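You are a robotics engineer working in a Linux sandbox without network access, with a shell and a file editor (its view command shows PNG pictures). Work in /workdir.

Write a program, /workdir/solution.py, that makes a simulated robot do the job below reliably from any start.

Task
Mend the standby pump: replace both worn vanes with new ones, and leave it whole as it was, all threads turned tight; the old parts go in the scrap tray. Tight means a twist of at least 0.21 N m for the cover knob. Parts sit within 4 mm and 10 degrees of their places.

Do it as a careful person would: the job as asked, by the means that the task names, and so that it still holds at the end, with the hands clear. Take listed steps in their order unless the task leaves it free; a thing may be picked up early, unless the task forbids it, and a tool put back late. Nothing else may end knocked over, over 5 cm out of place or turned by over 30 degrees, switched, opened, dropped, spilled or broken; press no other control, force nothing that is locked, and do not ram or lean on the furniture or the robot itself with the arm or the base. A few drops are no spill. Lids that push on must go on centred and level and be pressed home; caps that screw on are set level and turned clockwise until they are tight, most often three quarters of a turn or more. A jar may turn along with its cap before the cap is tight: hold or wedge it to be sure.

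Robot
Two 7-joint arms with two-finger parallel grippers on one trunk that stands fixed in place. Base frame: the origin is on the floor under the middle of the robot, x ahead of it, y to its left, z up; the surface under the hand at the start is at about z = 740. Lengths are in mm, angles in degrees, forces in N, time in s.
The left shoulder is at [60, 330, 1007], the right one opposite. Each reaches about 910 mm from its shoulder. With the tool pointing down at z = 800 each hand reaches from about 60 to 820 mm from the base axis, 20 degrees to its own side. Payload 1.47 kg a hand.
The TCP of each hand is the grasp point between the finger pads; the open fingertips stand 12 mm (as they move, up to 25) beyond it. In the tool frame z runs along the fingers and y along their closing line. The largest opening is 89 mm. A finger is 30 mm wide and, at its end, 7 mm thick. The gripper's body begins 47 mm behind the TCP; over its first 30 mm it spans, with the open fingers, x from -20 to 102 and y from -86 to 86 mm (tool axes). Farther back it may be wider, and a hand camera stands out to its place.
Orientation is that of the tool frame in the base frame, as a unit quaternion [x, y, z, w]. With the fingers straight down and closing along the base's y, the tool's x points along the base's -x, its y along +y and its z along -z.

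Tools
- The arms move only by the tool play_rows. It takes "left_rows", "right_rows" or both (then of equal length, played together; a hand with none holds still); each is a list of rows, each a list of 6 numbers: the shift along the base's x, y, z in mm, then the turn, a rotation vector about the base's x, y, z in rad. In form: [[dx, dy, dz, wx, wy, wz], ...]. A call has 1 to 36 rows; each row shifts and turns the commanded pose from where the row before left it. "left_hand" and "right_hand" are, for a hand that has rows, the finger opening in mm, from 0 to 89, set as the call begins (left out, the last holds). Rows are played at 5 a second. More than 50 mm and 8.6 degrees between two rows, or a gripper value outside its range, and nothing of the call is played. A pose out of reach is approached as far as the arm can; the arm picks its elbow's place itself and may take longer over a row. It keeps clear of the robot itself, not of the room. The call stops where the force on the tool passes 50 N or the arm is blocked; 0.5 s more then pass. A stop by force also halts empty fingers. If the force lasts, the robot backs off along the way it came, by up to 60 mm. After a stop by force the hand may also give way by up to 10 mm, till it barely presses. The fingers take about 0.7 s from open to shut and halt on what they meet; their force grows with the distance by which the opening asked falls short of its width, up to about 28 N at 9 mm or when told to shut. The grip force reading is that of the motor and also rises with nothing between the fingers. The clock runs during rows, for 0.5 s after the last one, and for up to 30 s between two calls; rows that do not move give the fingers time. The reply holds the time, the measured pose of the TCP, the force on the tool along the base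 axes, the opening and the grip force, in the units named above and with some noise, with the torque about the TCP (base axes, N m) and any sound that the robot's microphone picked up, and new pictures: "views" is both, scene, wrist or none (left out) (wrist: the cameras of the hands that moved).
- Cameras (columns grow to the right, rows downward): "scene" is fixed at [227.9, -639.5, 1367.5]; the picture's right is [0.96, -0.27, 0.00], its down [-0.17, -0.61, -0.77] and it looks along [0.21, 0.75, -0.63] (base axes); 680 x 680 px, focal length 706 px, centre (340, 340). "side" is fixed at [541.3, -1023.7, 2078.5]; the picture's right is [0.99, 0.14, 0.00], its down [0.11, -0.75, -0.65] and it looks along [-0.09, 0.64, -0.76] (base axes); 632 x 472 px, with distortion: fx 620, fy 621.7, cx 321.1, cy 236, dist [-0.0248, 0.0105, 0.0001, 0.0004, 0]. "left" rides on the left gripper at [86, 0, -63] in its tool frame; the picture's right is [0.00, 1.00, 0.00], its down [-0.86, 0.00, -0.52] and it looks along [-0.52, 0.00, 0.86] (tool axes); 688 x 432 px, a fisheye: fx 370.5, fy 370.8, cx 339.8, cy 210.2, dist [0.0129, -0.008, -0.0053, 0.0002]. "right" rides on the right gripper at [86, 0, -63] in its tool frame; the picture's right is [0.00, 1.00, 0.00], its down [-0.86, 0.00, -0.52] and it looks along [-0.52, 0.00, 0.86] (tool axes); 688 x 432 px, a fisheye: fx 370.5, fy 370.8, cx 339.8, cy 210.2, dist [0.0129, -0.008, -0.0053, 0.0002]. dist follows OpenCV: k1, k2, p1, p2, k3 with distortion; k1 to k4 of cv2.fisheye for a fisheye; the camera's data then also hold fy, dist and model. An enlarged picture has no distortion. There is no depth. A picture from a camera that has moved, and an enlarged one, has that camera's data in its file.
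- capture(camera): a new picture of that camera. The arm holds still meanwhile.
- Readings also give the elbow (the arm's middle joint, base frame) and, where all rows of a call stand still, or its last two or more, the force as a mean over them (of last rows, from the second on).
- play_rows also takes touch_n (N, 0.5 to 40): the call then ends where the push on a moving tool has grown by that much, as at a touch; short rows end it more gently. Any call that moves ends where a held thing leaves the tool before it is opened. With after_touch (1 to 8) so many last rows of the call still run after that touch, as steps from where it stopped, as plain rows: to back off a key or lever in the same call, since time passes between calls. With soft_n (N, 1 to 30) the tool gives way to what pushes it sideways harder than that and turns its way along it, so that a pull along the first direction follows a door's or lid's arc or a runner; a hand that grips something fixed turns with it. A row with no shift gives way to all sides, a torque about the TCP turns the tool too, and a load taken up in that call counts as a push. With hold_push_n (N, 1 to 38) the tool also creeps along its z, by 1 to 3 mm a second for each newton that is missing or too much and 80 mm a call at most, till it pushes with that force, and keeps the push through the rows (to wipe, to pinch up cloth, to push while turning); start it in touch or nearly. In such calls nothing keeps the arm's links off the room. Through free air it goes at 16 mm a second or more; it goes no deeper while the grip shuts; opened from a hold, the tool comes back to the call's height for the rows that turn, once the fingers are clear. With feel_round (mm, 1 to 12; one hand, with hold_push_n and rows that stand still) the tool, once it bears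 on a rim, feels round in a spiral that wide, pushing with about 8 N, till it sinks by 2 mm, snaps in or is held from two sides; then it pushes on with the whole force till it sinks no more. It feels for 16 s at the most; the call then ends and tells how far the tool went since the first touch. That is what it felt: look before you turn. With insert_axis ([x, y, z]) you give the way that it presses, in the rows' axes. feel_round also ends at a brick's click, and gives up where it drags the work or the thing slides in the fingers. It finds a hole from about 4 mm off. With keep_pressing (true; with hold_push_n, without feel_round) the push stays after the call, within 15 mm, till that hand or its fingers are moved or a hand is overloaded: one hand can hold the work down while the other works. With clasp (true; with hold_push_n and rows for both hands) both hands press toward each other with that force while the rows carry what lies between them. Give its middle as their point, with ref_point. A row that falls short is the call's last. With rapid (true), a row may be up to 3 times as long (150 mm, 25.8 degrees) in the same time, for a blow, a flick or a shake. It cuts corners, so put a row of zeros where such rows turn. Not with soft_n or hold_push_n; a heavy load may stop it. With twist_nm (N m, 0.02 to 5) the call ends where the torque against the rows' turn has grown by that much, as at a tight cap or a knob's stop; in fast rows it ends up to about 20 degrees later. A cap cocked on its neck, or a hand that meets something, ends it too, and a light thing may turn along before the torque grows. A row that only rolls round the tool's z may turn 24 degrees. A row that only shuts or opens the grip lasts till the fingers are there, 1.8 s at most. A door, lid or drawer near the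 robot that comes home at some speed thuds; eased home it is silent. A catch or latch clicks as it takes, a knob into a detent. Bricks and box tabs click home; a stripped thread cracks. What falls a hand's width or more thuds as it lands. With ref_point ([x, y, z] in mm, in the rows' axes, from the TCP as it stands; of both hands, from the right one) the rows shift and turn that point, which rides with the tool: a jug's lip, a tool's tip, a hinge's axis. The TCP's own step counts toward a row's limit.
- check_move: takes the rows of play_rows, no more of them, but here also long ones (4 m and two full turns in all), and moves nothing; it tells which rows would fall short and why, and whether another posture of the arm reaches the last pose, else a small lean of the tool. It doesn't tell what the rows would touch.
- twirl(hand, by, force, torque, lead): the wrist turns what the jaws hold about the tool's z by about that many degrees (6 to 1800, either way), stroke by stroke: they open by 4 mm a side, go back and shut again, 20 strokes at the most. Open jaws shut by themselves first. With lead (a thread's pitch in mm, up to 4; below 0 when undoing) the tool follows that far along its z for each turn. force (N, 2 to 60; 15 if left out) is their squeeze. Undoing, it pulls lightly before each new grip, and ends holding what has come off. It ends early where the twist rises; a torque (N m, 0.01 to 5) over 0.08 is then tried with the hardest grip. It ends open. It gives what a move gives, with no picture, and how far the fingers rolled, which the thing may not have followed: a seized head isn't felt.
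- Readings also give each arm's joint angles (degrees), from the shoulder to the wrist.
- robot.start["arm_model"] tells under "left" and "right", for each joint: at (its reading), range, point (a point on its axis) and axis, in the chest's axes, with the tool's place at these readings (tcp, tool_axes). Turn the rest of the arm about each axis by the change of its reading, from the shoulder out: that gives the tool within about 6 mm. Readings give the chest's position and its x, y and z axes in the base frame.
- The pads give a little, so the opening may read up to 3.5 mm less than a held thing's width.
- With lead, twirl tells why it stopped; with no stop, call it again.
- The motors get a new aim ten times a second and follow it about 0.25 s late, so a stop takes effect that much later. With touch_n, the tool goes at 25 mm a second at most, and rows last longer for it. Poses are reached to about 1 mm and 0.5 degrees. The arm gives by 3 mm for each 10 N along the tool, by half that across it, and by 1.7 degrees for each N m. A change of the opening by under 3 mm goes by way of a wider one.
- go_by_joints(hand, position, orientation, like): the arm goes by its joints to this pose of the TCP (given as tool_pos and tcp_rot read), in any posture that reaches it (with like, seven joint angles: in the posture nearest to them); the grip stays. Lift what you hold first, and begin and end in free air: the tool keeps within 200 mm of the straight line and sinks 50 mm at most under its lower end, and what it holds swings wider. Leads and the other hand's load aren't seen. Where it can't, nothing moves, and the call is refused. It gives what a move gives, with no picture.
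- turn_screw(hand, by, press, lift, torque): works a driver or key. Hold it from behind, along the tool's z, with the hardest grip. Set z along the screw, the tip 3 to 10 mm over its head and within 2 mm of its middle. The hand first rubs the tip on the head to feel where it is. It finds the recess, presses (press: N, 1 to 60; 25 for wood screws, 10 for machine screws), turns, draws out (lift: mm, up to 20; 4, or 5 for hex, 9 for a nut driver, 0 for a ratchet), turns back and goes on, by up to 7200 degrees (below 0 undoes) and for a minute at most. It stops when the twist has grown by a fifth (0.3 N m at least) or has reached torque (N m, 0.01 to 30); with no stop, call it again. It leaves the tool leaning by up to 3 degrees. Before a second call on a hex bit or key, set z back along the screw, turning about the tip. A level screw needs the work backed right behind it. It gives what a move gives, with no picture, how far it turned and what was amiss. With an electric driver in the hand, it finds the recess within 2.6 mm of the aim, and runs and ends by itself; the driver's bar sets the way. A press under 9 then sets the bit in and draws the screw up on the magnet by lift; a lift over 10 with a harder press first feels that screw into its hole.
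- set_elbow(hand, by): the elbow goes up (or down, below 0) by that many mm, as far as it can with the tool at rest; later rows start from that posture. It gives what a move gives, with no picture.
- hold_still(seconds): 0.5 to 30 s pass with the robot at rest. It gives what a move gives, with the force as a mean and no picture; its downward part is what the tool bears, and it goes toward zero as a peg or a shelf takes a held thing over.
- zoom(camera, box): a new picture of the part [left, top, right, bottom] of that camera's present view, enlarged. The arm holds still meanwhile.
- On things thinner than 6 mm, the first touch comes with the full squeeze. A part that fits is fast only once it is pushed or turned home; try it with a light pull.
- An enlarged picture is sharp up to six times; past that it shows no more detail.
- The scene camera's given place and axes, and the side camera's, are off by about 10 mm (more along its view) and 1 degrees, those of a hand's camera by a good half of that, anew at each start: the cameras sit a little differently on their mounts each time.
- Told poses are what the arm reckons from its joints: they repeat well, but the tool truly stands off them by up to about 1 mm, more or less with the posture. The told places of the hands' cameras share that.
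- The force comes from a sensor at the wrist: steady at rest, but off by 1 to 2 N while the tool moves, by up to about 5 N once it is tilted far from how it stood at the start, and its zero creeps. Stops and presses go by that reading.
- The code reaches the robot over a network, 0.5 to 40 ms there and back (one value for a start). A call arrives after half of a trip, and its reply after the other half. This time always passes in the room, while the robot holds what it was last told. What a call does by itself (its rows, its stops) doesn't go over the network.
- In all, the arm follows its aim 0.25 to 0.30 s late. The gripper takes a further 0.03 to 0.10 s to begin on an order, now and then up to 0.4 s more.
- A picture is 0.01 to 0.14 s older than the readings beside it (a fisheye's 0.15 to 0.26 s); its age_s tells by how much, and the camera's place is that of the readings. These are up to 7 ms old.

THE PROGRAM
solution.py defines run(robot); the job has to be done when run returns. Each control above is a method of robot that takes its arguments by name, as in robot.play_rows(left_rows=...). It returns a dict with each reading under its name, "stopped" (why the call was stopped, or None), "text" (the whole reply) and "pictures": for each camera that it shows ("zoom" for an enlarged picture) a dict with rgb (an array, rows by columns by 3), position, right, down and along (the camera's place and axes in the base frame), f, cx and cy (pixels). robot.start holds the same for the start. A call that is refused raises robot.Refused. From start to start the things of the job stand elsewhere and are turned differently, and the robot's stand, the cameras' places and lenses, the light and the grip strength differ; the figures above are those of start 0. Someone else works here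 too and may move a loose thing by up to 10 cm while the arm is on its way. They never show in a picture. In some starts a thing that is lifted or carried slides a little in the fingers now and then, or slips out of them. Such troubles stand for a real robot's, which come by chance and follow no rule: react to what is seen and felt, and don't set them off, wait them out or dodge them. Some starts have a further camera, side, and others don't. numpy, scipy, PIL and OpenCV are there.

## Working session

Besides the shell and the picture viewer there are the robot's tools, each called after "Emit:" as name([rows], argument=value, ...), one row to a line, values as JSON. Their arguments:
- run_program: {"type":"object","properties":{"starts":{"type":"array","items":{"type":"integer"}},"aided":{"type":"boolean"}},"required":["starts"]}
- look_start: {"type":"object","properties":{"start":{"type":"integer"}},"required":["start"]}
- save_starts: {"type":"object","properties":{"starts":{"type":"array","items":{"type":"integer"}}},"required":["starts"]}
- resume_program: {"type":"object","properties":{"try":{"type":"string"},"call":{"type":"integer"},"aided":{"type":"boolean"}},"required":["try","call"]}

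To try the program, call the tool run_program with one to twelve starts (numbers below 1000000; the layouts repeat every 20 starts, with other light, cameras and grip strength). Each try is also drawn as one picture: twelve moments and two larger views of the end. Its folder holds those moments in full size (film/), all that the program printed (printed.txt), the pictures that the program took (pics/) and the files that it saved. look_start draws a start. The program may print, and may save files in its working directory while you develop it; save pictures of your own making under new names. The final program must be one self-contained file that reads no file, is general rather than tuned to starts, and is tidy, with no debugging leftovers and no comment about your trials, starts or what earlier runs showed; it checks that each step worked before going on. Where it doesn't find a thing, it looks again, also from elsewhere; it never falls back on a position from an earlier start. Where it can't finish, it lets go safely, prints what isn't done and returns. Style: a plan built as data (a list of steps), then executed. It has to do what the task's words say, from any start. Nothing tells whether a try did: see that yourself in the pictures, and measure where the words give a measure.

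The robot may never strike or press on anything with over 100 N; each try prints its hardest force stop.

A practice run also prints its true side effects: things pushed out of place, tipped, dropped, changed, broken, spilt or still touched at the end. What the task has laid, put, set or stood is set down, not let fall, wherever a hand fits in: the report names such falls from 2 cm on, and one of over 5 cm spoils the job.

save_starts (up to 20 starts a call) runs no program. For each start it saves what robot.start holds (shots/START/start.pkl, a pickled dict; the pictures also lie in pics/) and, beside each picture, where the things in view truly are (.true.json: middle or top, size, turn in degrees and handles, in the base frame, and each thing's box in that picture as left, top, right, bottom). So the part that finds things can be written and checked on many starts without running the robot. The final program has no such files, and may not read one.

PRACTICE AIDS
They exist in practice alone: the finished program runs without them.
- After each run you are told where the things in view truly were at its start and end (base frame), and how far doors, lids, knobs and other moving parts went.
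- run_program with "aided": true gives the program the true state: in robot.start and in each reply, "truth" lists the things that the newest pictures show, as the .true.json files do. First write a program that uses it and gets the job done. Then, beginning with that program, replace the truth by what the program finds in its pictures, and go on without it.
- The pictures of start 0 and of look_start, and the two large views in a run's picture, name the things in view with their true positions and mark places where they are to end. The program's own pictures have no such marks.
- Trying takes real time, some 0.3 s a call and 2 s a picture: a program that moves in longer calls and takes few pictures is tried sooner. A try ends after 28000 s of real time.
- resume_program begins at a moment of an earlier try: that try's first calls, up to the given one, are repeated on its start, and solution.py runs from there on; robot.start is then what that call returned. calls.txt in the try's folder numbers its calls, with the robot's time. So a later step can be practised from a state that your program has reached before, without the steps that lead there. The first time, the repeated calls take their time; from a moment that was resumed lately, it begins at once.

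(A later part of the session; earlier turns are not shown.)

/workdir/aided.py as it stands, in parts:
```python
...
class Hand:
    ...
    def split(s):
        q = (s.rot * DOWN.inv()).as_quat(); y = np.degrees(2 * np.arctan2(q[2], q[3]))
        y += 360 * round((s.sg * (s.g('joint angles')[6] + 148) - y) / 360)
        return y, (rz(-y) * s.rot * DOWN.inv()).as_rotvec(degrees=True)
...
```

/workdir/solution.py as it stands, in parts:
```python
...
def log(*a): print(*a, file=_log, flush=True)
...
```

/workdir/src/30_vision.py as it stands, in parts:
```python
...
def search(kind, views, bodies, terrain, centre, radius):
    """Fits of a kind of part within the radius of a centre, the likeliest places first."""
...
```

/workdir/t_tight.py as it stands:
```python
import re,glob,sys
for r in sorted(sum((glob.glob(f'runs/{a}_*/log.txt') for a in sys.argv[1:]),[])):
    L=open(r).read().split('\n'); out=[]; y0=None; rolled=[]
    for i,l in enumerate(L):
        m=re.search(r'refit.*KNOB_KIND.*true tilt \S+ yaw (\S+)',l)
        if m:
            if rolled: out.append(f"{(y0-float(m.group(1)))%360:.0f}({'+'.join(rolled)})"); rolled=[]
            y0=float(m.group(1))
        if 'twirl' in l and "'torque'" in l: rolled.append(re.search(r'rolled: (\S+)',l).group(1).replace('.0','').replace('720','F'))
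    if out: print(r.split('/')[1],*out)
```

Emit:
run_program(starts=[500,501,504,506,507,511,512,513,514,516,517,519], aided=true)

```text
start 500: the program ran to its end; ended at 2236 s after 860 calls; force stops 0; side effects: none; picture: runs/031_start500/film.png
truly, at the start (base frame, mm): pump cover middle [420.0, 10.0, 821.0], turned -90.0 degrees; carbon vane middle [410.0, 260.0, 762.0], turned 0.0 degrees; carbon vane middle [410.0, 200.0, 762.0], turned 0.0 degrees; cover knob middle [420.0, 92.0, 824.0], turned -90.0 degrees; cover knob middle [420.0, -72.0, 824.0], turned -90.0 degrees; scrap tray top [296.0, -188.0, 744.0], turned -91.0 degrees; scrap tray middle [296.0, -188.0, 752.0], turned -91.0 degrees; leaflet middle [734.0, -35.0, 873.0], turned -90.0 degrees; tin middle [480.0, -415.0, 749.0], turned -81.0 degrees; loupe middle [390.0, -425.0, 749.0], turned -90.0 degrees; tin middle [300.0, -420.0, 749.0], turned -115.0 degrees
truly, at the end (base frame, mm): pump cover middle [420.0, 10.0, 821.0], turned -90.0 degrees; carbon vane middle [398.0, 27.0, 795.0], turned 135.0 degrees; carbon vane middle [443.0, 27.0, 795.0], turned 45.0 degrees; cover knob middle [420.0, 92.0, 824.0], turned 126.0 degrees; cover knob middle [420.0, -72.0, 824.0], turned 144.0 degrees; worn vane middle [299.0, -211.0, 746.0], turned 89.0 degrees; worn vane middle [291.0, -164.0, 746.0], turned 88.0 degrees; scrap tray top [296.0, -189.0, 744.0], turned -91.0 degrees; tin middle [300.0, -420.0, 749.0], turned -115.0 degrees; loupe middle [390.0, -425.0, 749.0], turned -90.0 degrees; tin middle [480.0, -415.0, 749.0], turned -81.0 degrees; scrap tray middle [296.0, -189.0, 752.0], turned -91.0 degrees
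done

start 501: the program ran to its end; ended at 1660 s after 551 calls; force stops 0; side effects: none; picture: runs/031_start501/film.png
truly, at the start (base frame, mm): pump cover middle [420.0, 10.0, 821.0], turned -90.0 degrees; carbon vane middle [410.0, 260.0, 762.0], turned 0.0 degrees; carbon vane middle [410.0, 200.0, 762.0], turned 0.0 degrees; cover knob middle [420.0, 92.0, 824.0], turned -90.0 degrees; cover knob middle [420.0, -72.0, 824.0], turned -90.0 degrees; scrap tray top [388.0, -236.0, 744.0], turned -85.0 degrees; scrap tray middle [388.0, -236.0, 752.0], turned -85.0 degrees; leaflet middle [764.0, 67.0, 873.0], turned -88.0 degrees; tin middle [480.0, -415.0, 749.0], turned -81.0 degrees; loupe middle [390.0, -425.0, 749.0], turned -90.0 degrees
truly, at the end (base frame, mm): pump cover middle [420.0, 10.0, 821.0], turned -90.0 degrees; carbon vane middle [398.0, 26.0, 795.0], turned 135.0 degrees; carbon vane middle [443.0, 27.0, 795.0], turned 45.0 degrees; cover knob middle [420.0, 92.0, 824.0], turned 84.0 degrees; cover knob middle [420.0, -72.0, 824.0], turned 159.0 degrees; worn vane middle [382.0, -212.0, 746.0], turned 96.0 degrees; worn vane middle [394.0, -259.0, 746.0], turned 95.0 degrees; scrap tray top [388.0, -237.0, 744.0], turned -85.0 degrees; tin middle [300.0, -420.0, 749.0], turned -115.0 degrees; loupe middle [390.0, -425.0, 749.0], turned -90.0 degrees; tin middle [480.0, -415.0, 749.0], turned -81.0 degrees; scrap tray middle [388.0, -237.0, 752.0], turned -85.0 degrees
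done

start 504: the program ran to its end; ended at 1684 s after 589 calls; force stops 0; side effects: none; picture: runs/031_start504/film.png
truly, at the start (base frame, mm): pump cover middle [420.0, 10.0, 821.0], turned -90.0 degrees; carbon vane middle [410.0, 260.0, 762.0], turned 0.0 degrees; carbon vane middle [410.0, 200.0, 762.0], turned 0.0 degrees; cover knob middle [420.0, 92.0, 824.0], turned -90.0 degrees; cover knob middle [420.0, -72.0, 824.0], turned -90.0 degrees; scrap tray top [454.0, -204.0, 744.0], turned -90.0 degrees; scrap tray middle [454.0, -204.0, 752.0], turned -90.0 degrees; leaflet middle [742.0, -12.0, 873.0], turned -86.0 degrees; tin middle [480.0, -415.0, 749.0], turned -81.0 degrees; loupe middle [390.0, -425.0, 749.0], turned -90.0 degrees; tin middle [300.0, -420.0, 749.0], turned -115.0 degrees
truly, at the end (base frame, mm): pump cover middle [420.0, 10.0, 821.0], turned -90.0 degrees; carbon vane middle [398.0, 27.0, 795.0], turned 136.0 degrees; carbon vane middle [442.0, 28.0, 795.0], turned 45.0 degrees; cover knob middle [420.0, 92.0, 824.0], turned 159.0 degrees; cover knob middle [420.0, -72.0, 824.0], turned -59.0 degrees; worn vane middle [450.0, -228.0, 746.0], turned 90.0 degrees; worn vane middle [458.0, -179.0, 746.0], turned 90.0 degrees; scrap tray top [455.0, -205.0, 744.0], turned -90.0 degrees; tin middle [300.0, -420.0, 749.0], turned -115.0 degrees; loupe middle [390.0, -425.0, 749.0], turned -90.0 degrees; tin middle [480.0, -415.0, 749.0], turned -81.0 degrees; scrap tray middle [455.0, -205.0, 752.0], turned -90.0 degrees
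done

start 506: the program ran to its end; ended at 1552 s after 486 calls; force stops 0; side effects: none; picture: runs/031_start506/film.png
truly, at the start (base frame, mm): pump cover middle [470.0, 110.0, 821.0], turned -90.0 degrees; carbon vane middle [460.0, 360.0, 762.0], turned 0.0 degrees; carbon vane middle [460.0, 300.0, 762.0], turned 0.0 degrees; cover knob middle [470.0, 192.0, 824.0], turned -90.0 degrees; cover knob middle [470.0, 28.0, 824.0], turned -90.0 degrees; scrap tray top [379.0, -132.0, 744.0], turned -106.0 degrees; scrap tray middle [379.0, -132.0, 752.0], turned -106.0 degrees; tin middle [350.0, -320.0, 749.0], turned -115.0 degrees; loupe middle [440.0, -325.0, 749.0], turned -90.0 degrees
truly, at the end (base frame, mm): pump cover middle [471.0, 110.0, 821.0], turned -90.0 degrees; carbon vane middle [448.0, 128.0, 795.0], turned 136.0 degrees; carbon vane middle [492.0, 128.0, 795.0], turned 46.0 degrees; cover knob middle [470.0, 192.0, 824.0], turned 156.0 degrees; cover knob middle [470.0, 28.0, 824.0], turned -110.0 degrees; worn vane middle [374.0, -147.0, 746.0], turned 74.0 degrees; worn vane middle [386.0, -108.0, 746.0], turned -105.0 degrees; scrap tray top [380.0, -133.0, 744.0], turned -106.0 degrees; tin middle [350.0, -320.0, 749.0], turned -115.0 degrees; loupe middle [440.0, -325.0, 749.0], turned -90.0 degrees; tin middle [530.0, -315.0, 749.0], turned -81.0 degrees
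done

start 507: the program ran to its end; ended at 1805 s after 708 calls; force stops 9, the hardest at 50 N; side effects: worn vane was let fall 5 cm into its place; picture: runs/031_start507/film.png
truly, at the start (base frame, mm): pump cover middle [420.0, -40.0, 821.0], turned -90.0 degrees; carbon vane middle [410.0, 210.0, 762.0], turned 0.0 degrees; carbon vane middle [410.0, 150.0, 762.0], turned 0.0 degrees; cover knob middle [420.0, 42.0, 824.0], turned -90.0 degrees; cover knob middle [420.0, -122.0, 824.0], turned -90.0 degrees; scrap tray top [527.0, -305.0, 744.0], turned -118.0 degrees; scrap tray middle [527.0, -305.0, 752.0], turned -118.0 degrees
truly, at the end (base frame, mm): pump cover middle [543.0, 197.0, 771.0], turned -90.0 degrees; carbon vane middle [437.0, -62.0, 795.0], turned -46.0 degrees; carbon vane middle [410.0, 210.0, 762.0], turned 0.0 degrees; carbon vane middle [403.0, -62.0, 795.0], turned -135.0 degrees; carbon vane middle [410.0, 150.0, 762.0], turned 0.0 degrees; cover knob middle [343.0, 106.0, 762.0], turned 150.0 degrees; cover knob middle [428.0, -204.0, 762.0], turned 150.0 degrees; worn vane middle [488.0, -51.0, 782.0], turned 0.0 degrees; worn vane middle [398.0, -23.0, 795.0], turned 135.0 degrees; scrap tray top [527.0, -305.0, 744.0], turned -118.0 degrees; leaflet middle [760.0, -28.0, 873.0], turned -88.0 degrees; scrap tray middle [527.0, -305.0, 752.0], turned -118.0 degrees; tin middle [480.0, -465.0, 749.0], turned -81.0 degrees; loupe middle [390.0, -475.0, 749.0], turned -90.0 degrees
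FAILED lay the first worn vane in the scrap tray

start 511: the program ran to its end; ended at 1848 s after 639 calls; force stops 0; side effects: none; picture: runs/031_start511/film.png
truly, at the start (base frame, mm): pump cover middle [420.0, 110.0, 821.0], turned -90.0 degrees; carbon vane middle [410.0, 360.0, 762.0], turned 0.0 degrees; carbon vane middle [410.0, 300.0, 762.0], turned 0.0 degrees; cover knob middle [420.0, 192.0, 824.0], turned -90.0 degrees; cover knob middle [420.0, 28.0, 824.0], turned -90.0 degrees; scrap tray top [436.0, -86.0, 744.0], turned 6.0 degrees; scrap tray middle [436.0, -86.0, 752.0], turned 6.0 degrees
truly, at the end (base frame, mm): pump cover middle [420.0, 110.0, 821.0], turned -90.0 degrees; carbon vane middle [398.0, 127.0, 795.0], turned -46.0 degrees; carbon vane middle [442.0, 127.0, 795.0], turned 44.0 degrees; cover knob middle [420.0, 192.0, 824.0], turned 159.0 degrees; cover knob middle [420.0, 28.0, 824.0], turned -97.0 degrees; worn vane middle [411.0, -86.0, 746.0], turned 6.0 degrees; worn vane middle [460.0, -83.0, 746.0], turned -176.0 degrees; scrap tray top [436.0, -87.0, 744.0], turned 7.0 degrees; tin middle [300.0, -320.0, 749.0], turned -115.0 degrees; loupe middle [390.0, -325.0, 749.0], turned -90.0 degrees; tin middle [480.0, -315.0, 749.0], turned -81.0 degrees
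done

start 512: the program ran to its end; ended at 1692 s after 566 calls; force stops 0; side effects: none; picture: runs/031_start512/film.png
truly, at the start (base frame, mm): pump cover middle [470.0, 110.0, 821.0], turned -90.0 degrees; carbon vane middle [460.0, 360.0, 762.0], turned 0.0 degrees; carbon vane middle [460.0, 300.0, 762.0], turned 0.0 degrees; cover knob middle [470.0, 192.0, 824.0], turned -90.0 degrees; cover knob middle [470.0, 28.0, 824.0], turned -90.0 degrees; scrap tray top [435.0, -71.0, 744.0], turned 2.0 degrees; scrap tray middle [435.0, -71.0, 752.0], turned 2.0 degrees; tin middle [350.0, -320.0, 749.0], turned -115.0 degrees; loupe middle [440.0, -325.0, 749.0], turned -90.0 degrees; tin middle [530.0, -315.0, 749.0], turned -81.0 degrees
truly, at the end (base frame, mm): pump cover middle [470.0, 110.0, 821.0], turned -90.0 degrees; carbon vane middle [447.0, 127.0, 795.0], turned 136.0 degrees; carbon vane middle [492.0, 127.0, 795.0], turned 46.0 degrees; cover knob middle [470.0, 192.0, 824.0], turned -112.0 degrees; cover knob middle [470.0, 28.0, 824.0], turned -111.0 degrees; worn vane middle [413.0, -74.0, 746.0], turned -180.0 degrees; worn vane middle [459.0, -66.0, 746.0], turned -177.0 degrees; scrap tray top [436.0, -72.0, 744.0], turned 2.0 degrees; tin middle [350.0, -320.0, 749.0], turned -115.0 degrees; loupe middle [440.0, -325.0, 749.0], turned -90.0 degrees; tin middle [530.0, -315.0, 749.0], turned -81.0 degrees
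done

start 513: the program ran to its end; ended at 1564 s after 492 calls; force stops 0; side effects: none; picture: runs/031_start513/film.png
truly, at the start (base frame, mm): pump cover middle [420.0, 10.0, 821.0], turned -90.0 degrees; carbon vane middle [410.0, 260.0, 762.0], turned 0.0 degrees; carbon vane middle [410.0, 200.0, 762.0], turned 0.0 degrees; cover knob middle [420.0, 92.0, 824.0], turned -90.0 degrees; cover knob middle [420.0, -72.0, 824.0], turned -90.0 degrees; scrap tray top [328.0, -215.0, 744.0], turned -89.0 degrees; scrap tray middle [328.0, -215.0, 752.0], turned -89.0 degrees; leaflet middle [738.0, 108.0, 873.0], turned -83.0 degrees
truly, at the end (base frame, mm): pump cover middle [420.0, 10.0, 821.0], turned -90.0 degrees; carbon vane middle [398.0, 26.0, 795.0], turned 136.0 degrees; carbon vane middle [442.0, 28.0, 795.0], turned 46.0 degrees; cover knob middle [420.0, 92.0, 824.0], turned 162.0 degrees; cover knob middle [420.0, -72.0, 824.0], turned 147.0 degrees; worn vane middle [330.0, -240.0, 746.0], turned 93.0 degrees; worn vane middle [332.0, -190.0, 746.0], turned 91.0 degrees; scrap tray top [328.0, -216.0, 744.0], turned -89.0 degrees; tin middle [300.0, -420.0, 749.0], turned -115.0 degrees; loupe middle [390.0, -425.0, 749.0], turned -90.0 degrees; tin middle [480.0, -415.0, 749.0], turned -81.0 degrees; scrap tray middle [328.0, -216.0, 752.0], turned -89.0 degrees
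done

start 514: the program ran to its end; ended at 1494 s after 435 calls; force stops 0; side effects: none; picture: runs/031_start514/film.png
truly, at the start (base frame, mm): pump cover middle [420.0, -90.0, 821.0], turned -90.0 degrees; carbon vane middle [410.0, 160.0, 762.0], turned 0.0 degrees; carbon vane middle [410.0, 100.0, 762.0], turned 0.0 degrees; cover knob middle [420.0, -8.0, 824.0], turned -90.0 degrees; cover knob middle [420.0, -172.0, 824.0], turned -90.0 degrees; scrap tray top [536.0, -324.0, 744.0], turned -123.0 degrees; scrap tray middle [536.0, -324.0, 752.0], turned -123.0 degrees
truly, at the end (base frame, mm): pump cover middle [420.0, -90.0, 821.0], turned -90.0 degrees; carbon vane middle [398.0, -73.0, 795.0], turned 135.0 degrees; carbon vane middle [441.0, -73.0, 795.0], turned 45.0 degrees; cover knob middle [420.0, -8.0, 824.0], turned 126.0 degrees; cover knob middle [420.0, -172.0, 824.0], turned 145.0 degrees; worn vane middle [551.0, -303.0, 746.0], turned 57.0 degrees; worn vane middle [524.0, -345.0, 746.0], turned -123.0 degrees; scrap tray top [536.0, -324.0, 744.0], turned -123.0 degrees; tin middle [300.0, -520.0, 749.0], turned -115.0 degrees; loupe middle [390.0, -525.0, 749.0], turned -90.0 degrees; tin middle [480.0, -515.0, 749.0], turned -81.0 degrees
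done

start 516: the program ran to its end; ended at 2298 s after 842 calls; force stops 0; side effects: none; picture: runs/031_start516/film.png
truly, at the start (base frame, mm): pump cover middle [420.0, 60.0, 821.0], turned -90.0 degrees; carbon vane middle [410.0, 310.0, 762.0], turned 0.0 degrees; carbon vane middle [410.0, 250.0, 762.0], turned 0.0 degrees; cover knob middle [420.0, 142.0, 824.0], turned -90.0 degrees; cover knob middle [420.0, -22.0, 824.0], turned -90.0 degrees; scrap tray top [476.0, -207.0, 744.0], turned -110.0 degrees; scrap tray middle [476.0, -207.0, 752.0], turned -110.0 degrees; leaflet middle [743.0, 42.0, 873.0], turned -93.0 degrees; loupe middle [390.0, -375.0, 749.0], turned -90.0 degrees; tin middle [480.0, -365.0, 749.0], turned -81.0 degrees; tin middle [300.0, -370.0, 749.0], turned -115.0 degrees
truly, at the end (base frame, mm): pump cover middle [419.0, 60.0, 821.0], turned -90.0 degrees; carbon vane middle [397.0, 77.0, 795.0], turned 135.0 degrees; carbon vane middle [442.0, 78.0, 795.0], turned 46.0 degrees; cover knob middle [420.0, 142.0, 824.0], turned 159.0 degrees; cover knob middle [420.0, -22.0, 824.0], turned 124.0 degrees; worn vane middle [350.0, -240.0, 746.0], turned 92.0 degrees; worn vane middle [360.0, -201.0, 746.0], turned -122.0 degrees; scrap tray top [353.0, -219.0, 744.0], turned -89.0 degrees; tin middle [300.0, -370.0, 749.0], turned -115.0 degrees; loupe middle [390.0, -375.0, 749.0], turned -90.0 degrees; tin middle [478.0, -385.0, 749.0], turned -94.0 degrees; scrap tray middle [353.0, -219.0, 752.0], turned -89.0 degrees
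done

start 517: the program ran to its end; ended at 2454 s after 984 calls; force stops 0; side effects: none; picture: runs/031_start517/film.png
truly, at the start (base frame, mm): pump cover middle [420.0, 10.0, 821.0], turned -90.0 degrees; carbon vane middle [410.0, 260.0, 762.0], turned 0.0 degrees; carbon vane middle [410.0, 200.0, 762.0], turned 0.0 degrees; cover knob middle [420.0, 92.0, 824.0], turned -90.0 degrees; cover knob middle [420.0, -72.0, 824.0], turned -90.0 degrees; scrap tray top [441.0, -212.0, 744.0], turned -48.0 degrees; scrap tray middle [441.0, -212.0, 752.0], turned -48.0 degrees; tin middle [480.0, -415.0, 749.0], turned -81.0 degrees; loupe middle [390.0, -425.0, 749.0], turned -90.0 degrees; tin middle [300.0, -420.0, 749.0], turned -115.0 degrees
truly, at the end (base frame, mm): pump cover middle [420.0, 10.0, 821.0], turned -90.0 degrees; carbon vane middle [398.0, 27.0, 795.0], turned 135.0 degrees; carbon vane middle [443.0, 27.0, 795.0], turned 46.0 degrees; cover knob middle [420.0, 92.0, 824.0], turned 160.0 degrees; cover knob middle [420.0, -72.0, 824.0], turned 85.0 degrees; worn vane middle [398.0, -173.0, 746.0], turned 145.0 degrees; worn vane middle [406.0, -161.0, 751.0], turned 145.0 degrees; scrap tray top [421.0, -182.0, 744.0], turned -35.0 degrees; tin middle [300.0, -420.0, 749.0], turned -115.0 degrees; loupe middle [390.0, -425.0, 749.0], turned -90.0 degrees; scrap tray middle [421.0, -182.0, 752.0], turned -35.0 degrees; tin middle [480.0, -415.0, 749.0], turned -81.0 degrees
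FAILED check the scrap tray

start 519: the program ran to its end; ended at 1572 s after 485 calls; force stops 0; side effects: none; picture: runs/031_start519/film.png
truly, at the start (base frame, mm): pump cover middle [420.0, -90.0, 821.0], turned -90.0 degrees; carbon vane middle [410.0, 160.0, 762.0], turned 0.0 degrees; carbon vane middle [410.0, 100.0, 762.0], turned 0.0 degrees; cover knob middle [420.0, -8.0, 824.0], turned -90.0 degrees; cover knob middle [420.0, -172.0, 824.0], turned -90.0 degrees; scrap tray top [414.0, -367.0, 744.0], turned -64.0 degrees; leaflet middle [735.0, -25.0, 873.0], turned -91.0 degrees; scrap tray middle [414.0, -367.0, 752.0], turned -64.0 degrees; loupe middle [390.0, -525.0, 749.0], turned -90.0 degrees
truly, at the end (base frame, mm): pump cover middle [420.0, -90.0, 821.0], turned -90.0 degrees; carbon vane middle [399.0, -73.0, 795.0], turned 134.0 degrees; carbon vane middle [443.0, -73.0, 795.0], turned 44.0 degrees; cover knob middle [420.0, -8.0, 824.0], turned 8.0 degrees; cover knob middle [420.0, -172.0, 824.0], turned 139.0 degrees; worn vane middle [427.0, -387.0, 746.0], turned 117.0 degrees; worn vane middle [408.0, -342.0, 746.0], turned 117.0 degrees; scrap tray top [414.0, -367.0, 744.0], turned -64.0 degrees; tin middle [300.0, -520.0, 749.0], turned -115.0 degrees; loupe middle [390.0, -525.0, 749.0], turned -90.0 degrees; scrap tray middle [414.0, -367.0, 752.0], turned -64.0 degrees; tin middle [480.0, -515.0, 749.0], turned -81.0 degrees
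done
```

```bash
cd /workdir; for r in runs/031_*; do echo "== $r $(grep -c DELIB $r/log.txt) deliberate; $(grep -c 'slipped' $r/log.txt) slipped"; grep -E "TROUBLE|FAILED|DONE" $r/log.txt | cut -c1-130 | uniq | head -14; done; python3 t_tight.py runs/031* 2>&1 | tail -14
```

```text
== runs/031_start500 6 deliberate; 6 slipped
TROUBLE the right knob slipped out of the right hand (real 929s)
TROUBLE the second worn vane slipped out of the left hand (real 1285s)
TROUBLE the second worn vane slipped out of the left hand (real 1366s)
TROUBLE the first new vane slipped out of the left hand (real 1554s)
TROUBLE the second new vane does not go down into its seat (real 1969s)
TROUBLE the second new vane does not go down into its seat (real 2031s)
TROUBLE the second new vane does not go down into its seat (real 2150s)
TROUBLE the cover slipped out of the left hand (real 2321s)
TROUBLE the left knob slipped out of the left hand (real 2457s)
TROUBLE the right knob is not where it was (real 2918s)
DONE 3396.3390974998474
== runs/031_start501 3 deliberate; 3 slipped
TROUBLE the left knob slipped out of the left hand (real 628s)
TROUBLE the second worn vane slipped out of the right hand (real 1387s)
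TROUBLE the left knob slipped out of the left hand (real 1822s)
DONE 2535.710338830948
== runs/031_start504 1 deliberate; 1 slipped
TROUBLE the cover is not where it was (real 1495s)
TROUBLE the right knob slipped out of the right hand (real 1908s)
DONE 2447.2894246578217
== runs/031_start506 3 deliberate; 2 slipped
TROUBLE the second worn vane slipped out of the left hand (real 1108s)
TROUBLE the cover slipped out of the left hand (real 1528s)
DONE 2227.002358675003
== runs/031_start507 2 deliberate; 2 slipped
TROUBLE the cover slipped out of the left hand (real 968s)
TROUBLE the first worn vane slipped out of the left hand (real 1122s)
TROUBLE the fingers met something on their way to the first worn vane (real 1397s)
TROUBLE the right arm was stopped on its way: stopped in row 25 (right hand): the force on the tool passed its limit at 50 N (the 
TROUBLE the fingers met something on their way to the first worn vane (real 1572s)
TROUBLE the right arm was stopped on its way: stopped in row 25 (right hand): the force on the tool passed its limit at 50 N (the 
TROUBLE the right arm was stopped on its way: stopped in row 24 (right hand): the force on the tool passed its limit at 50 N (the 
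TROUBLE the fingers met something on their way to the first worn vane (real 2441s)
TROUBLE the right arm was stopped on its way: stopped in row 24 (right hand): the force on the tool passed its limit at 50 N (the 
TROUBLE the fingers met something on their way to the first worn vane (real 2605s)
TROUBLE the right arm was stopped on its way: stopped in row 24 (right hand): the force on the tool passed its limit at 50 N (the 
TROUBLE the right arm was stopped on its way: stopped in row 31 (right hand): the force on the tool passed its limit at 50 N (the 
FAILED lay the first worn vane in the scrap tray call 708
== runs/031_start511 5 deliberate; 4 slipped
TROUBLE the right knob slipped out of the right hand (real 846s)
TROUBLE the right knob slipped out of the left hand (real 959s)
TROUBLE the second worn vane slipped out of the left hand (real 1339s)
TROUBLE the second new vane does not go down into its seat (real 1711s)
TROUBLE the second new vane slipped out of the left hand (real 1760s)
DONE 2670.8986852169037
== runs/031_start512 0 deliberate; 3 slipped
TROUBLE the cover slipped out of the left hand (real 925s)
TROUBLE the second new vane slipped out of the left hand (real 1427s)
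TROUBLE the second new vane slipped out of the left hand (real 1592s)
TROUBLE the second new vane is not where it was (real 1664s)
DONE 2593.6658189296722
== runs/031_start513 1 deliberate; 1 slipped
TROUBLE the cover slipped out of the left hand (real 971s)
DONE 2233.3482613563538
== runs/031_start514 0 deliberate; 0 slipped
DONE 2171.080309152603
== runs/031_start516 4 deliberate; 3 slipped
TROUBLE the right knob slipped out of the right hand (real 887s)
TROUBLE the tray is not where it was (real 1163s)
TROUBLE something is in the way in the tray (real 1249s)
TROUBLE something is in the way in the tray (real 1296s)
TROUBLE there is no level ground under the first worn vane (real 1379s)
TROUBLE the tray is not where it was (real 1429s)
TROUBLE the second worn vane slipped out of the left hand (real 1616s)
TROUBLE the second worn vane was not found (real 1859s)
TROUBLE the second worn vane was not found (real 2106s)
TROUBLE the first new vane slipped out of the left hand (real 2486s)
TROUBLE the right knob is not where it was (real 3083s)
DONE 3495.063422203064
== runs/031_start517 0 deliberate; 2 slipped
TROUBLE something is in the way in the tray (real 1172s)
TROUBLE something is in the way in the tray (real 1260s)
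TROUBLE the right knob is not where it was (real 2025s)
TROUBLE the first worn vane was not found (real 2732s)
TROUBLE the first worn vane slipped out of the left hand (real 3039s)
TROUBLE the left arm was stopped on its way: stopped in row 3 (left hand): the held thing left the tool; the commanded pose is now
TROUBLE the first worn vane is not where it was (real 3152s)
TROUBLE the first worn vane slipped out of the left hand (real 3343s)
TROUBLE the left arm was stopped on its way: stopped in row 3 (left hand): the held thing left the tool; the commanded pose is now
TROUBLE the first worn vane was not found (real 3708s)
FAILED check the scrap tray call 983
== runs/031_start519 0 deliberate; 0 slipped
TROUBLE the left arm was stopped on its way: stopped in row 15 (left hand): the force on the tool changed by as much as was asked;
DONE 2234.279582262039
```

```bash
cd /workdir; grep MEASURE runs/031*/log.txt | cut -c1-230; cat lg.sh
```

```text
runs/031_start500/log.txt:MEASURE left 149.1:0.21:127.0 147.8:0.62:126.0
runs/031_start500/log.txt:MEASURE right -150.7:0.55:144.0
runs/031_start501/log.txt:MEASURE left 149.9:0.25:84.0 148.2:0.17:84.0 146.5:0.28:84.0 145.1:0.28:84.0 143.6:0.43:84.0
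runs/031_start501/log.txt:MEASURE right -151.9:0.15:164.0 -153.1:0.25:163.0 -154.6:0.13:162.0 -156.0:0.19:161.0 -157.3:0.32:159.0 -158.8:0.48:159.0
runs/031_start504/log.txt:MEASURE left 149.3:0.03:163.0 147.8:0.35:162.0 146.5:-0.02:161.0 144.8:0.16:161.0 143.5:0.18:160.0 142.1:0.13:160.0 140.2:0.38:160.0 138.8:0.16:160.0 137.5:0.12:160.0 135.8:0.13:160.0 134.5:-0.02:159.0 13
runs/031_start504/log.txt:MEASURE right -150.7:0.43:-59.0
runs/031_start506/log.txt:MEASURE left 148.8:0.22:157.0 147.2:0.55:156.0
runs/031_start506/log.txt:MEASURE right -150.9:0.16:-110.0 -152.6:0.44:-110.0
runs/031_start511/log.txt:MEASURE left 149.0:0.40:161.0 147.6:0.23:159.0 146.2:0.45:159.0
runs/031_start511/log.txt:MEASURE right -151.6:0.41:-94.0 -152.9:0.41:-95.0 -154.6:0.42:-97.0
runs/031_start512/log.txt:MEASURE left 149.5:0.16:-112.0 147.8:0.12:-112.0 146.6:0.24:-112.0 145.1:0.28:-112.0 143.5:0.49:-112.0
runs/031_start512/log.txt:MEASURE right -151.2:0.22:-111.0 -152.6:0.48:-111.0
runs/031_start513/log.txt:MEASURE left 149.0:0.45:162.0
runs/031_start513/log.txt:MEASURE right -150.6:0.23:148.0 -152.2:0.30:148.0 -154.0:0.39:148.0 -155.3:0.30:147.0 -156.8:0.23:147.0 -158.3:0.29:147.0 -159.9:0.31:147.0 -161.2:0.38:147.0 -162.8:0.36:147.0 -164.0:0.52:147.0
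runs/031_start514/log.txt:MEASURE left 148.8:0.54:126.0
runs/031_start514/log.txt:MEASURE right -150.5:0.29:148.0 -152.0:0.15:147.0 -153.7:0.23:145.0 -155.0:0.48:145.0
runs/031_start516/log.txt:MEASURE left 149.1:0.29:161.0 147.6:0.13:160.0 146.5:0.30:159.0 144.8:0.48:159.0
runs/031_start516/log.txt:MEASURE right -151.0:0.40:125.0 -152.5:0.42:124.0 -154.2:0.04:124.0 -155.6:0.34:124.0 -157.0:0.21:124.0 -158.9:-0.13:124.0 -159.9:0.52:124.0
runs/031_start519/log.txt:MEASURE left 148.9:0.37:9.0 147.2:0.26:9.0 145.7:0.40:9.0 144.3:0.25:8.0 142.7:0.40:8.0 141.2:0.28:8.0 139.6:0.35:8.0 138.1:0.44:8.0
runs/031_start519/log.txt:MEASURE right -150.3:0.35:139.0 -151.9:0.36:139.0 -153.2:0.33:139.0 -154.6:0.57:139.0
#!/bin/bash
# usage: lg.sh run from_step [to_step]
awk -v a="STEP $2 " -v b="STEP ${3:-99} " 'index($0,a)==1{p=1} index($0,b)==1{p=0} p' runs/$1/log.txt | sed -E "s/stopped in row ([0-9]+) \((left|right) hand\): the force on the tool changed.*/TOUCH\1/; s/np.float64//; s/ +/ /g; s/\[ /[/g; s/ \]/]/g; s/-0\.( |\])/0\1/g; s/ \([0-9.]+s\)//" | cut -c1-${W:-170}
```

```bash
cd /workdir; cat t_tight.py; W=190 ./lg.sh 031_start517 10 12 | head -90
```

```text
import re,glob,sys
for r in sorted(sum((glob.glob(f'runs/{a}_*/log.txt') for a in sys.argv[1:]),[])):
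    L=open(r).read().split('\n'); out=[]; y0=None; rolled=[]
    for i,l in enumerate(L):
        m=re.search(r'refit.*KNOB_KIND.*true tilt \S+ yaw (\S+)',l)
        if m:
            if rolled: out.append(f"{(y0-float(m.group(1)))%360:.0f}({'+'.join(rolled)})"); rolled=[]
            y0=float(m.group(1))
        if 'twirl' in l and "'torque'" in l: rolled.append(re.search(r'rolled: (\S+)',l).group(1).replace('.0','').replace('720','F'))
    if out: print(r.split('/')[1],*out)
STEP 10 lay the first worn vane in the scrap tray call 152 real 974s
 plan_move first worn vane 16x24 -> left w5 o20 c0 pick [450.3 36.2 821.9 45.6 0. 0.] place [409.1 -190.7 791. 131.9 13.3 -14.9]
 #155 t632.0 6 l [449.3 36.8 857.5 45.4 0.1 -0.2] F[0.3 0. 0.2] op19.5 {'left_hand': 20} 
 refit [32] WORN_VANE sup 0.95 at [442.2 26.4 794.9] tilt 0.0 yaw 46.0 | err [0.2 -0.6 -0.1] true tilt 0 yaw 45.0
 #157 t633.4 3 l [450.5 34.8 857.9 45.9 -0.2 0.3] F[0. -0.1 0.3] op19.5 
 #158 t636.4 12 l [450.8 34.7 821.6 45.9 0.1 -0.2] F[0.1 -0.4 0.5] op19.5 J[35 16 2 123 -1 41 -96] {'touch_n': 3} 
 #159 t637.9 4 l [450.3 35.2 821.4 45.6 0.3 0] F[-1.7 1.4 0.6] op5.3 {'left_hand': 0} 
 #160 t641.2 13 l [450.8 34.7 876.7 45.9 0.2 -0.2] F[0.1 -0.3 0.] op5.3 J[34 10 3 120 -1 50 -96] {'touch_n': 12} 
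 #161 t649.2 36 l [425.8 -99.8 864.1 97. 8.3 -8.8] F[-0.4 0. 0.5] op4.7 J[53 25 1 101 -15 56 -21] {'touch_n': 12} 
 #162 t655.5 29 l [408.8 -190.8 822.2 131.6 13.2 -14.8] F[-0.2 0.2 0.5] op4.7 J[68 44 -8 80 -15 63 21] {'touch_n': 12} 
 refit [33] TRAY_KIND sup 0.98 at [441.5 -212.3 752.7] tilt 0.0 yaw 131.9 | err [0.5 -0.3 0.7] true tilt 0 yaw -48.0
 #164 t656.8 3 l [410.2 -191.1 822.2 131.6 13.2 -14.8] F[-0.3 0.1 0.5] op4.7 {'touch_n': 12} 
 #165 t660.0 15 l [410.1 -190.9 790. 131.6 13.2 -14.8] F[-0.1 -0.1 1.] op4.7 J[68 46 -8 80 -16 60 22] {'touch_n': 3} TOUCH13
 #166 t661.6 4 l [410.1 -191. 790.1 131.4 13.5 -14.6] F[-0.4 0.2 0.4] op26.0 {'left_hand': 26} 
 #167 t663.3 6 l [400.9 -199.1 824. 131.4 13.5 -14.6] F[-0.5 0.2 0.6] op26.0 
 #169 t667.9 18 l [407.3 -205.5 885.4 34.9 4.3 -6.6] F[-0.1 0. 0.6] op26.0 J[49 39 15 77 -19 67 -76] 
 #172 t672.5 19 l [442.7 -205.4 885.3 150.1 4.1 6.8] F[0.2 0.1 0.2] op26.0 J[53 52 0 52 3 83 23] 
 #175 t677.0 19 l [428.1 -173.3 885. 264.8 -8.1 0.9] F[0.4 -0.5 0.6] op26.0 J[69 31 -21 91 20 55 125] 
 polish [34] WORN_VANE sup 0.32 at [424.6 -194.4 767.8] tilt 16.8 yaw 131.8 | err [2.6 1.6 21.8] true tilt 90 yaw 131.0
 polish [35] WORN_VANE sup 0.99 at [422.3 -196.2 744.7] tilt 89.4 yaw -48.3 | err [0.3 -0.2 -1.3] true tilt 90 yaw 131.0
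 #177 t686.0 28 l [280.4 469.6 1086.7 264.9 -0.2 0.1] F[0.3 -0.3 0.6] op26.0 J[42 -65 -36 129 -34 107 98] 
 #179 t690.3 18 r [424.9 -197.4 834.4 -35.1 -4.6 -6.7] F[-0.5 0. -0.2] op47.1 J[60 -6 -38 148 -19 34 -108] 
 #182 t694.9 19 r [421.8 -197.4 835.1 -150.1 -3.9 7.] F[-0.4 0. -0.1] op47.1 J[54 2 -33 137 0 49 -9] 
 #185 t699.4 19 r [421.3 -194.5 834.6 -264.9 7.7 0.7] F[-0.4 0.1 -0.1] op47.1 J[56 -5 -38 146 8 36 96] 
 polish [36] WORN_VANE sup 0.87 at [421.1 -196.7 746.5] tilt 90.0 yaw -48.4 | err [-0.9 -0.7 0.5] true tilt 90 yaw 131.0
STEP 11 lay the second worn vane in the scrap tray call 186 real 1098s
 check_move: left hand would fall short: row 4 (row 4: the arm would meet the other arm; short by 121.0 mm and 9.0 degrees; no clear posture reaches the last pose 
 plan_move second worn vane 16x24 -> left w5 o20 c0 pick [389.4 35.6 821.9 135.6 0. 0.] place [457. -215.8 791.1 131.9 -13.3 14.9]
 #190 t707.6 18 r [279.6 -469.4 1059.9 -264.7 0.1 0.1] F[-0.5 0. -0.1] op47.1 J[23 -56 -32 136 -26 95 86] 
 #191 t713.3 25 l [389.1 35.2 858.2 135.6 -0.3 0.2] F[0. -0.4 0.4] op20.1 J[140 -39 -92 129 -47 59 31] {'left_hand': 20} 
 refit [37] WORN_VANE sup 0.95 at [399. 27.6 794.9] tilt 0.0 yaw 134.9 | err [1. 0.6 -0.1] true tilt 0 yaw 135.0
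 #193 t714.7 3 l [391.1 36.3 858.1 134.8 -0.3 0.2] F[-0.1 -0.2 0.5] op20.1 
 #194 t717.7 12 l [390.2 36.1 821.7 134.8 0.1 0] F[0.3 -0.3 0.5] op20.1 J[145 -40 -100 130 -51 55 33] {'touch_n': 3} 
 #195 t719.5 4 l [390.3 36.1 821.7 134.8 0.1 0] F[0.3 -0.2 0.5] op4.7 {'left_hand': 0} 
 #196 t722.7 13 l [390.8 36. 876.8 134.9 0.2 -0.2] F[0.2 -0.3 0.3] op4.7 J[139 -38 -89 128 -44 62 29] {'touch_n': 12} 
 #197 t730.6 36 l [428.2 -102.3 863.6 132.9 -7.1 8.1] F[0.5 -0.2 0.] op4.7 J[171 -53 -108 99 -43 66 27] {'touch_n': 12} 
 #198 t734.8 34 l [440.4 -143.3 823.4 133. -9.4 10.5] F[0.2 -0.5 0.1] op4.7 J[175 -82 -91 87 -71 82 35] {'touch_n': 12} 
 refit [38] TRAY_KIND sup 0.95 at [443.8 -210.7 752.6] tilt 0.0 yaw 132.0 | err [1.8 1.3 0.6] true tilt 0 yaw -48.0
 #200 t735.6 17 l [440.2 -143.5 823.7 133. -9.4 10.5] F[0.3 -0.3 0.2] op4.7 J[175 -82 -91 87 -71 82 35] {'touch_n': 12} 
 #201 t742.2 30 l [466.9 -150. 809. 136.7 -13.5 10.7] F[0.4 -0.7 0.2] op4.7 J[175 -87 -90 84 -74 79 35] {'touch_n': 3} 
 #202 t743.9 5 l [466.7 -149.5 823.8 136.7 -13.5 10.7] F[0.5 -0.6 0.] op4.7 {'touch_n': 12} 
TROUBLE something is in the way in the tray (real 1172s)
 check_move: left hand would fall short: row 1, 2, 3 (row 1: joint 1 at its end (1 is at the shoulder); short by 33.0 mm and 34.0 degrees; another posture of the a
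 check_move: left hand would fall short: row 1, 2, 3 (row 1: joint 1 at its end (1 is at the shoulder); short by 20.0 mm and 33.0 degrees; another posture of the a
 check_move: left hand would fall short: row 1, 2 (row 1: joint 1 at its end (1 is at the shoulder); short by 37.0 mm and 35.0 degrees; another posture of the arm 
 check_move: left hand would fall short: row 1, 2 (row 1: joint 1 at its end (1 is at the shoulder); short by 51.0 mm and 25.0 degrees; another posture of the arm 
 check_move: left hand would fall short: row 1, 2, 3 (row 1: joint 1 at its end (1 is at the shoulder); short by 24.0 mm and 25.0 degrees; another posture of the a
 check_move: left hand would fall short: row 1, 2, 3 (row 1: joint 1 at its end (1 is at the shoulder); short by 77.0 mm and 32.0 degrees; another posture of the a
 check_move: left hand would fall short: row 1 (row 1: joint 1 at its end (1 is at the shoulder); short by 156.0 mm and 22.0 degrees; another posture of the arm re
 #211 t753.4 36 l [320.4 -88.9 844.7 262.8 -8.1 0.8] F[0.1 -0.3 0.2] op4.7 J[163 -45 -100 124 -53 52 175] {'touch_n': 12} 
 #212 t758.4 22 l [318. -88.8 941.7 264.9 -8. 0.6] F[0.2 -0.4 0.1] op4.7 J[153 -22 -91 121 -22 54 159] {'touch_n': 12} 
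 #215 t762.4 16 l [374.5 -127.5 941.5 208.2 -3.5 7.] F[0.4 -0.2 0.4] op4.7 J[176 -46 -102 95 -38 76 108] {'touch_n': 12} 
 check_move: left hand would fall short: row 1, 2, 3 (row 1: joint 1 at its end (1 is at the shoulder); short by 36.0 mm and 34.0 degrees; another posture of the a
 polish [39] TRAY_KIND sup 0.22 at [452.4 -205.8 752.5] tilt 0.0 yaw 142.1 | err [31.4 -23.8 0.5] true tilt 0 yaw -35.0
 polish [40] TRAY_KIND sup 0.68 at [423.7 -182.7 752.5] tilt 0.0 yaw -34.6 | err [2.7 -0.7 0.5] true tilt 0 yaw -35.0
 #219 t768.6 20 l [428.7 -141.2 908.8 264.8 -8. 0.6] F[0.2 -0.3 0.3] op4.7 J[175 -54 -102 94 -52 70 166] {'touch_n': 12} 
 check_move: left hand would fall short: row 1, 2, 3 (row 1: joint 1 at its end (1 is at the shoulder); short by 20.0 mm and 29.0 degrees; another posture of the a
 check_move: left hand would fall short: row 1, 2, 3, 4, 5 (row 1: joint 1 at its end (1 is at the shoulder); short by 12.0 mm and 30.0 degrees; another posture of
 check_move: left hand would fall short: row 1, 2, 3, 4 (row 1: joint 1 at its end (1 is at the shoulder); short by 18.0 mm and 36.0 degrees; another posture of th
 check_move: left hand would fall short: row 1, 2 (row 1: joint 1 at its end (1 is at the shoulder); short by 15.0 mm and 21.0 degrees; another posture of the arm 
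 polish [41] TRAY_KIND sup 0.69 at [420.7 -183.4 752.5] tilt 0.0 yaw -34.5 | err [-0.3 -1.4 0.5] true tilt 0 yaw -35.0
 check_move: left hand would fall short: row 2, 3 (row 2: joint 1 at its end (1 is at the shoulder); short by 15.0 mm and 20.0 degrees; another posture of the arm 
 plan_move second worn vane 16x24 -> left w5 o20 c0 pick [428.7 -141.2 908.8 264.8 -8. 0.6] place [395.2 -154.9 790.8 145.4 -16.4 11.3]
 #227 t778.6 36 l [395.3 -154.8 823.1 145.6 -16.2 11.4] F[0.5 -0.6 -0.1] op4.7 J[170 -81 -93 100 -70 70 52] {'touch_n': 12} 
 refit [42] TRAY_KIND sup 0.77 at [421.8 -180.4 752.5] tilt 0.0 yaw 145.4 | err [0.8 1.6 0.5] true tilt 0 yaw -35.0
 #229 t779.9 3 l [396.3 -151.8 823. 145.2 -16.1 11.4] F[0.3 -0.8 0.1] op4.7 {'touch_n': 12} 
 #230 t782.0 15 l [396.9 -152.4 807.3 145.2 -16.2 11.4] F[0.7 -1. 0.8] op4.7 J[170 -82 -94 100 -71 69 51] {'touch_n': 3} TOUCH8
 #231 t783.3 3 l [396.9 -152.2 807.3 145.2 -16.1 11.4] F[0.5 -0.7 0.7] op4.7 {'touch_n': 12} 
TROUBLE something is in the way in the tray (real 1260s)
 check_move: left hand would fall short: row 1, 2, 3 (row 1: joint 1 at its end (1 is at the shoulder); short by 5.0 mm and 6.0 degrees; another posture of the arm
 check_move: left hand would fall short: row 1 (row 1: joint 1 at its end (1 is at the shoulder); short by 71.0 mm and 16.0 degrees; another posture of the arm rea
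 check_move: left hand would fall short: row 3 (row 3: joint 1 at its end (1 is at the shoulder); short by 13.0 mm and 21.0 degrees; another posture of the arm rea
 check_move: left hand would fall short: row 1, 2 (row 1: joint 1 at its end (1 is at the shoulder); short by 8.0 mm and 6.0 degrees; another posture of the arm re
 check_move: left hand would fall short: row 1, 2 (row 1: joint 1 at its end (1 is at the shoulder); short by 28.0 mm and 18.0 degrees; another posture of the arm 
 check_move: left hand would fall short: row 2, 3 (row 2: joint 1 at its end (1 is at the shoulder); short by 8.0 mm and 6.0 degrees; another posture of the arm re
 check_move: left hand would fall short: row 1, 2, 3 (row 1: joint 1 at its end (1 is at the shoulder); short by 9.0 mm and 5.0 degrees; another posture of the arm
 check_move: left hand would fall short: row 1 (row 1: joint 1 at its end (1 is at the shoulder); short by 106.0 mm and 16.0 degrees; another posture of the arm re
 #241 t793.1 36 l [318.7 -88.4 882.8 265. -8.1 0.8] F[0.7 -0.6 0.5] op4.7 J[160 -35 -97 124 -40 51 170] {'touch_n': 12} 
 #242 t796.4 14 l [317.7 -88.4 941.4 265. -8.1 0.8] F[0.3 -0.4 0.3] op4.7 J[153 -24 -90 121 -24 54 160] {'touch_n': 12} 
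 #245 t800.4 16 l [373.9 -127.7 941.2 207.8 -3.6 6.8] F[0.5 -0.4 0.3] op4.7 J[176 -45 -102 96 -38 75 107] {'touch_n': 12} 
 check_move: left hand would fall short: row 1, 2, 3 (row 1: joint 1 at its end (1 is at the shoulder); short by 35.0 mm and 33.0 degrees; another posture of the a
 polish [43] TRAY_KIND sup 0.63 at [423.9 -183.1 752.5] tilt 0.0 yaw 145.6 | err [2.9 -1.1 0.5] true tilt 0 yaw -35.0
 polish [44] TRAY_KIND sup 0.63 at [423.9 -183.1 752.5] tilt 0.0 yaw 145.6 | err [2.9 -1.1 0.5] true tilt 0 yaw -35.0
 polish [45] TRAY_KIND sup 0.62 at [423.9 -183.1 752.5] tilt 0.0 yaw 145.6 | err [2.9 -1.1 0.5] true tilt 0 yaw -35.0
 #249 t807.9 20 l [428.5 -142.6 909.3 264.8 -7.8 0.6] F[0.5 -0.4 0.2] op4.7 J[175 -55 -101 94 -53 71 166] {'touch_n': 12} 
 check_move: left hand would fall short: row 1, 2, 3 (row 1: joint 1 at its end (1 is at the shoulder); short by 20.0 mm and 32.0 degrees; another posture of the a
 check_move: left hand would fall short: row 1, 2, 3, 4, 5 (row 1: joint 1 at its end (1 is at the shoulder); short by 11.0 mm and 34.0 degrees; another posture of
 check_move: left hand would fall short: row 1, 2, 3, 4 (row 1: joint 1 at its end (1 is at the shoulder); short by 18.0 mm and 37.0 degrees; another posture of th
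 check_move: left hand would fall short: row 1, 2 (row 1: joint 1 at its end (1 is at the shoulder); short by 14.0 mm and 21.0 degrees; another posture of the arm 
 polish [46] TRAY_KIND sup 0.68 at [420.5 -183.2 752.5] tilt 0.0 yaw 145.5 | err [-0.5 -1.2 0.5] true tilt 0 yaw -35.0
```

```bash
cd /workdir; grep -l set_elbow runs/*/log.txt runs/*/calls.txt 2>/dev/null | head; python3 - <<'E'
import re,glob
for r in sorted(glob.glob('runs/0[23]*/log.txt'))[-36:]:
    n=0;bad=0;gbj=0;first=[]
    prev={}
    for l in open(r):
        if 'go_by_joints' in l: gbj+=1
        m=re.search(r'#(\d+) t\S+ \S+ ([lr]) \[([^\]]*)\].* J\[([^\]]*)\]',l)
        if m:
            J=[int(x) for x in m.group(4).split()]; n+=1
            if abs(J[2])>60:
                bad+=1
                p=prev.get(m.group(2))
                if p and abs(p[1][2])<=60: first.append(f"#{m.group(1)}{m.group(2)}:{[round(float(x)) for x in p[0].split()[:4]]}J3={p[1][2]}->{[round(float(x)) for x in m.group(3).split()[:4]]}J3={J[2]}".replace(' ',''))
            prev[m.group(2)]=(m.group(3),J)
    if first or gbj: print(r[5:17],n,bad,gbj,*first[:2])
E
```

```text
runs/019_start0/calls.txt
runs/021_start0/calls.txt
029_start300 83 3 5 #193l:[488,334,899,74]J3=-56->[557,290,828,10]J3=68
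029_start301 84 11 4 #45l:[280,470,1093,270]J3=-35->[411,257,883,265]J3=-65 #107r:[419,-72,854,-271]J3=55->[420,-72,857,-92]J3=61
029_start302 79 13 6 #35r:[279,-470,1104,-270]J3=-34->[475,-296,907,-265]J3=-75 #99r:[280,-471,1104,-35]J3=-22->[420,-72,891,-270]J3=88
029_start304 83 16 9 #105r:[280,-471,1044,-35]J3=-27->[419,-73,892,-270]J3=91 #162l:[280,470,1078,265]J3=-29->[518,195,852,92]J3=-100
029_start306 75 0 2
029_start307 94 14 5 #35r:[280,-470,1124,-270]J3=-33->[531,-350,908,-266]J3=-99 #102r:[280,-470,1123,-35]J3=-17->[416,-132,898,-264]J3=77
029_start311 89 0 3
029_start312 156 2 13 #180l:[368,369,941,35]J3=6->[305,-102,941,35]J3=66 #229l:[279,470,1042,265]J3=-38->[565,404,940,265]J3=-98
029_start313 86 4 4 #159l:[280,470,1112,265]J3=-30->[562,179,860,135]J3=-102
029_start314 73 14 4 #71l:[280,470,1042,270]J3=-39->[422,-7,889,30]J3=-81 #164l:[563,55,867,154]J3=5->[505,150,840,308]J3=-74
029_start316 80 6 5 #155l:[279,470,1054,265]J3=-28->[529,250,858,117]J3=-108 #189l:[280,470,1054,216]J3=4->[519,208,837,136]J3=109
029_start319 78 9 5 #75l:[280,470,1105,270]J3=-33->[416,5,898,36]J3=-88
030_start400 196 5 9 #312l:[280,470,1126,89]J3=-31->[422,199,824,2]J3=-84
030_start402 187 12 6 #47l:[280,470,1074,270]J3=-36->[413,258,884,265]J3=-64 #101r:[280,-470,1028,-35]J3=-24->[419,-72,889,-270]J3=90
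030_start403 181 2 3 #102r:[280,-470,1059,-35]J3=-30->[421,-72,890,-270]J3=67
030_start405 188 12 8 #37r:[281,-470,1106,-270]J3=-34->[483,-257,908,-265]J3=-72 #119l:[280,470,1102,265]J3=-13->[320,194,799,97]J3=-94
030_start408 206 1 3 #268r:[280,-470,1098,-75]J3=-36->[406,-208,885,-35]J3=-70
030_start409 249 25 9 #131r:[280,-469,1029,-35]J3=-15->[419,-72,890,-270]J3=84 #257l:[280,470,1070,53]J3=-35->[422,198,826,-5]J3=-82
030_start410 169 9 6 #115r:[280,-470,1125,-35]J3=-22->[416,-82,899,-264]J3=84
030_start412 62 2 1 #158l:[329,338,860,66]J3=-30->[327,398,837,51]J3=-101
030_start414 51 7 3 #73l:[280,471,1083,270]J3=-33->[421,-8,889,30]J3=-92
030_start415 212 10 9 #49l:[280,471,1032,270]J3=-39->[414,260,883,265]J3=-65 #310l:[281,471,1034,109]J3=-35->[424,200,825,-1]J3=-87
030_start417 120 12 4 #47l:[280,470,1093,270]J3=-36->[413,260,882,265]J3=-66 #282l:[280,470,1094,131]J3=-30->[422,201,825,0]J3=-86
030_start418 231 15 12 #137l:[279,470,1056,46]J3=-32->[251,91,795,228]J3=102 #165l:[280,470,1056,265]J3=-22->[243,80,794,228]J3=112
031_start500 283 3 8 #314l:[280,471,1124,88]J3=-31->[422,201,824,0]J3=-86
031_start501 183 2 6 #124r:[292,153,767,-240]J3=35->[295,130,839,-180]J3=72
031_start504 187 0 8
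031_start506 167 5 4 #274l:[490,127,884,265]J3=8->[473,356,839,4]J3=94
031_start507 267 0 18
031_start511 215 2 5 #313l:[424,280,839,15]J3=-54->[422,300,789,3]J3=-61 #344l:[424,356,840,1]J3=-52->[424,360,788,-2]J3=-99
031_start512 187 4 2 #266l:[490,126,886,265]J3=-6->[473,363,825,2]J3=90
031_start513 175 1 6 #302l:[425,255,839,2]J3=-60->[423,260,788,1]J3=-64
031_start514 157 12 5 #73l:[280,470,1084,270]J3=-33->[419,-8,890,30]J3=-90 #171r:[280,-470,1125,0]J3=-34->[531,-290,884,-35]J3=-104
031_start516 276 10 12 #140l:[280,470,1050,300]J3=-16->[378,-132,803,234]J3=123 #368l:[311,159,941,92]J3=-37->[451,239,941,35]J3=-63
031_start517 313 22 16 #45l:[279,471,1086,270]J3=-36->[412,260,884,265]J3=-66 #191l:[280,470,1087,265]J3=-36->[389,35,858,136]J3=-92
031_start519 169 0 4
```

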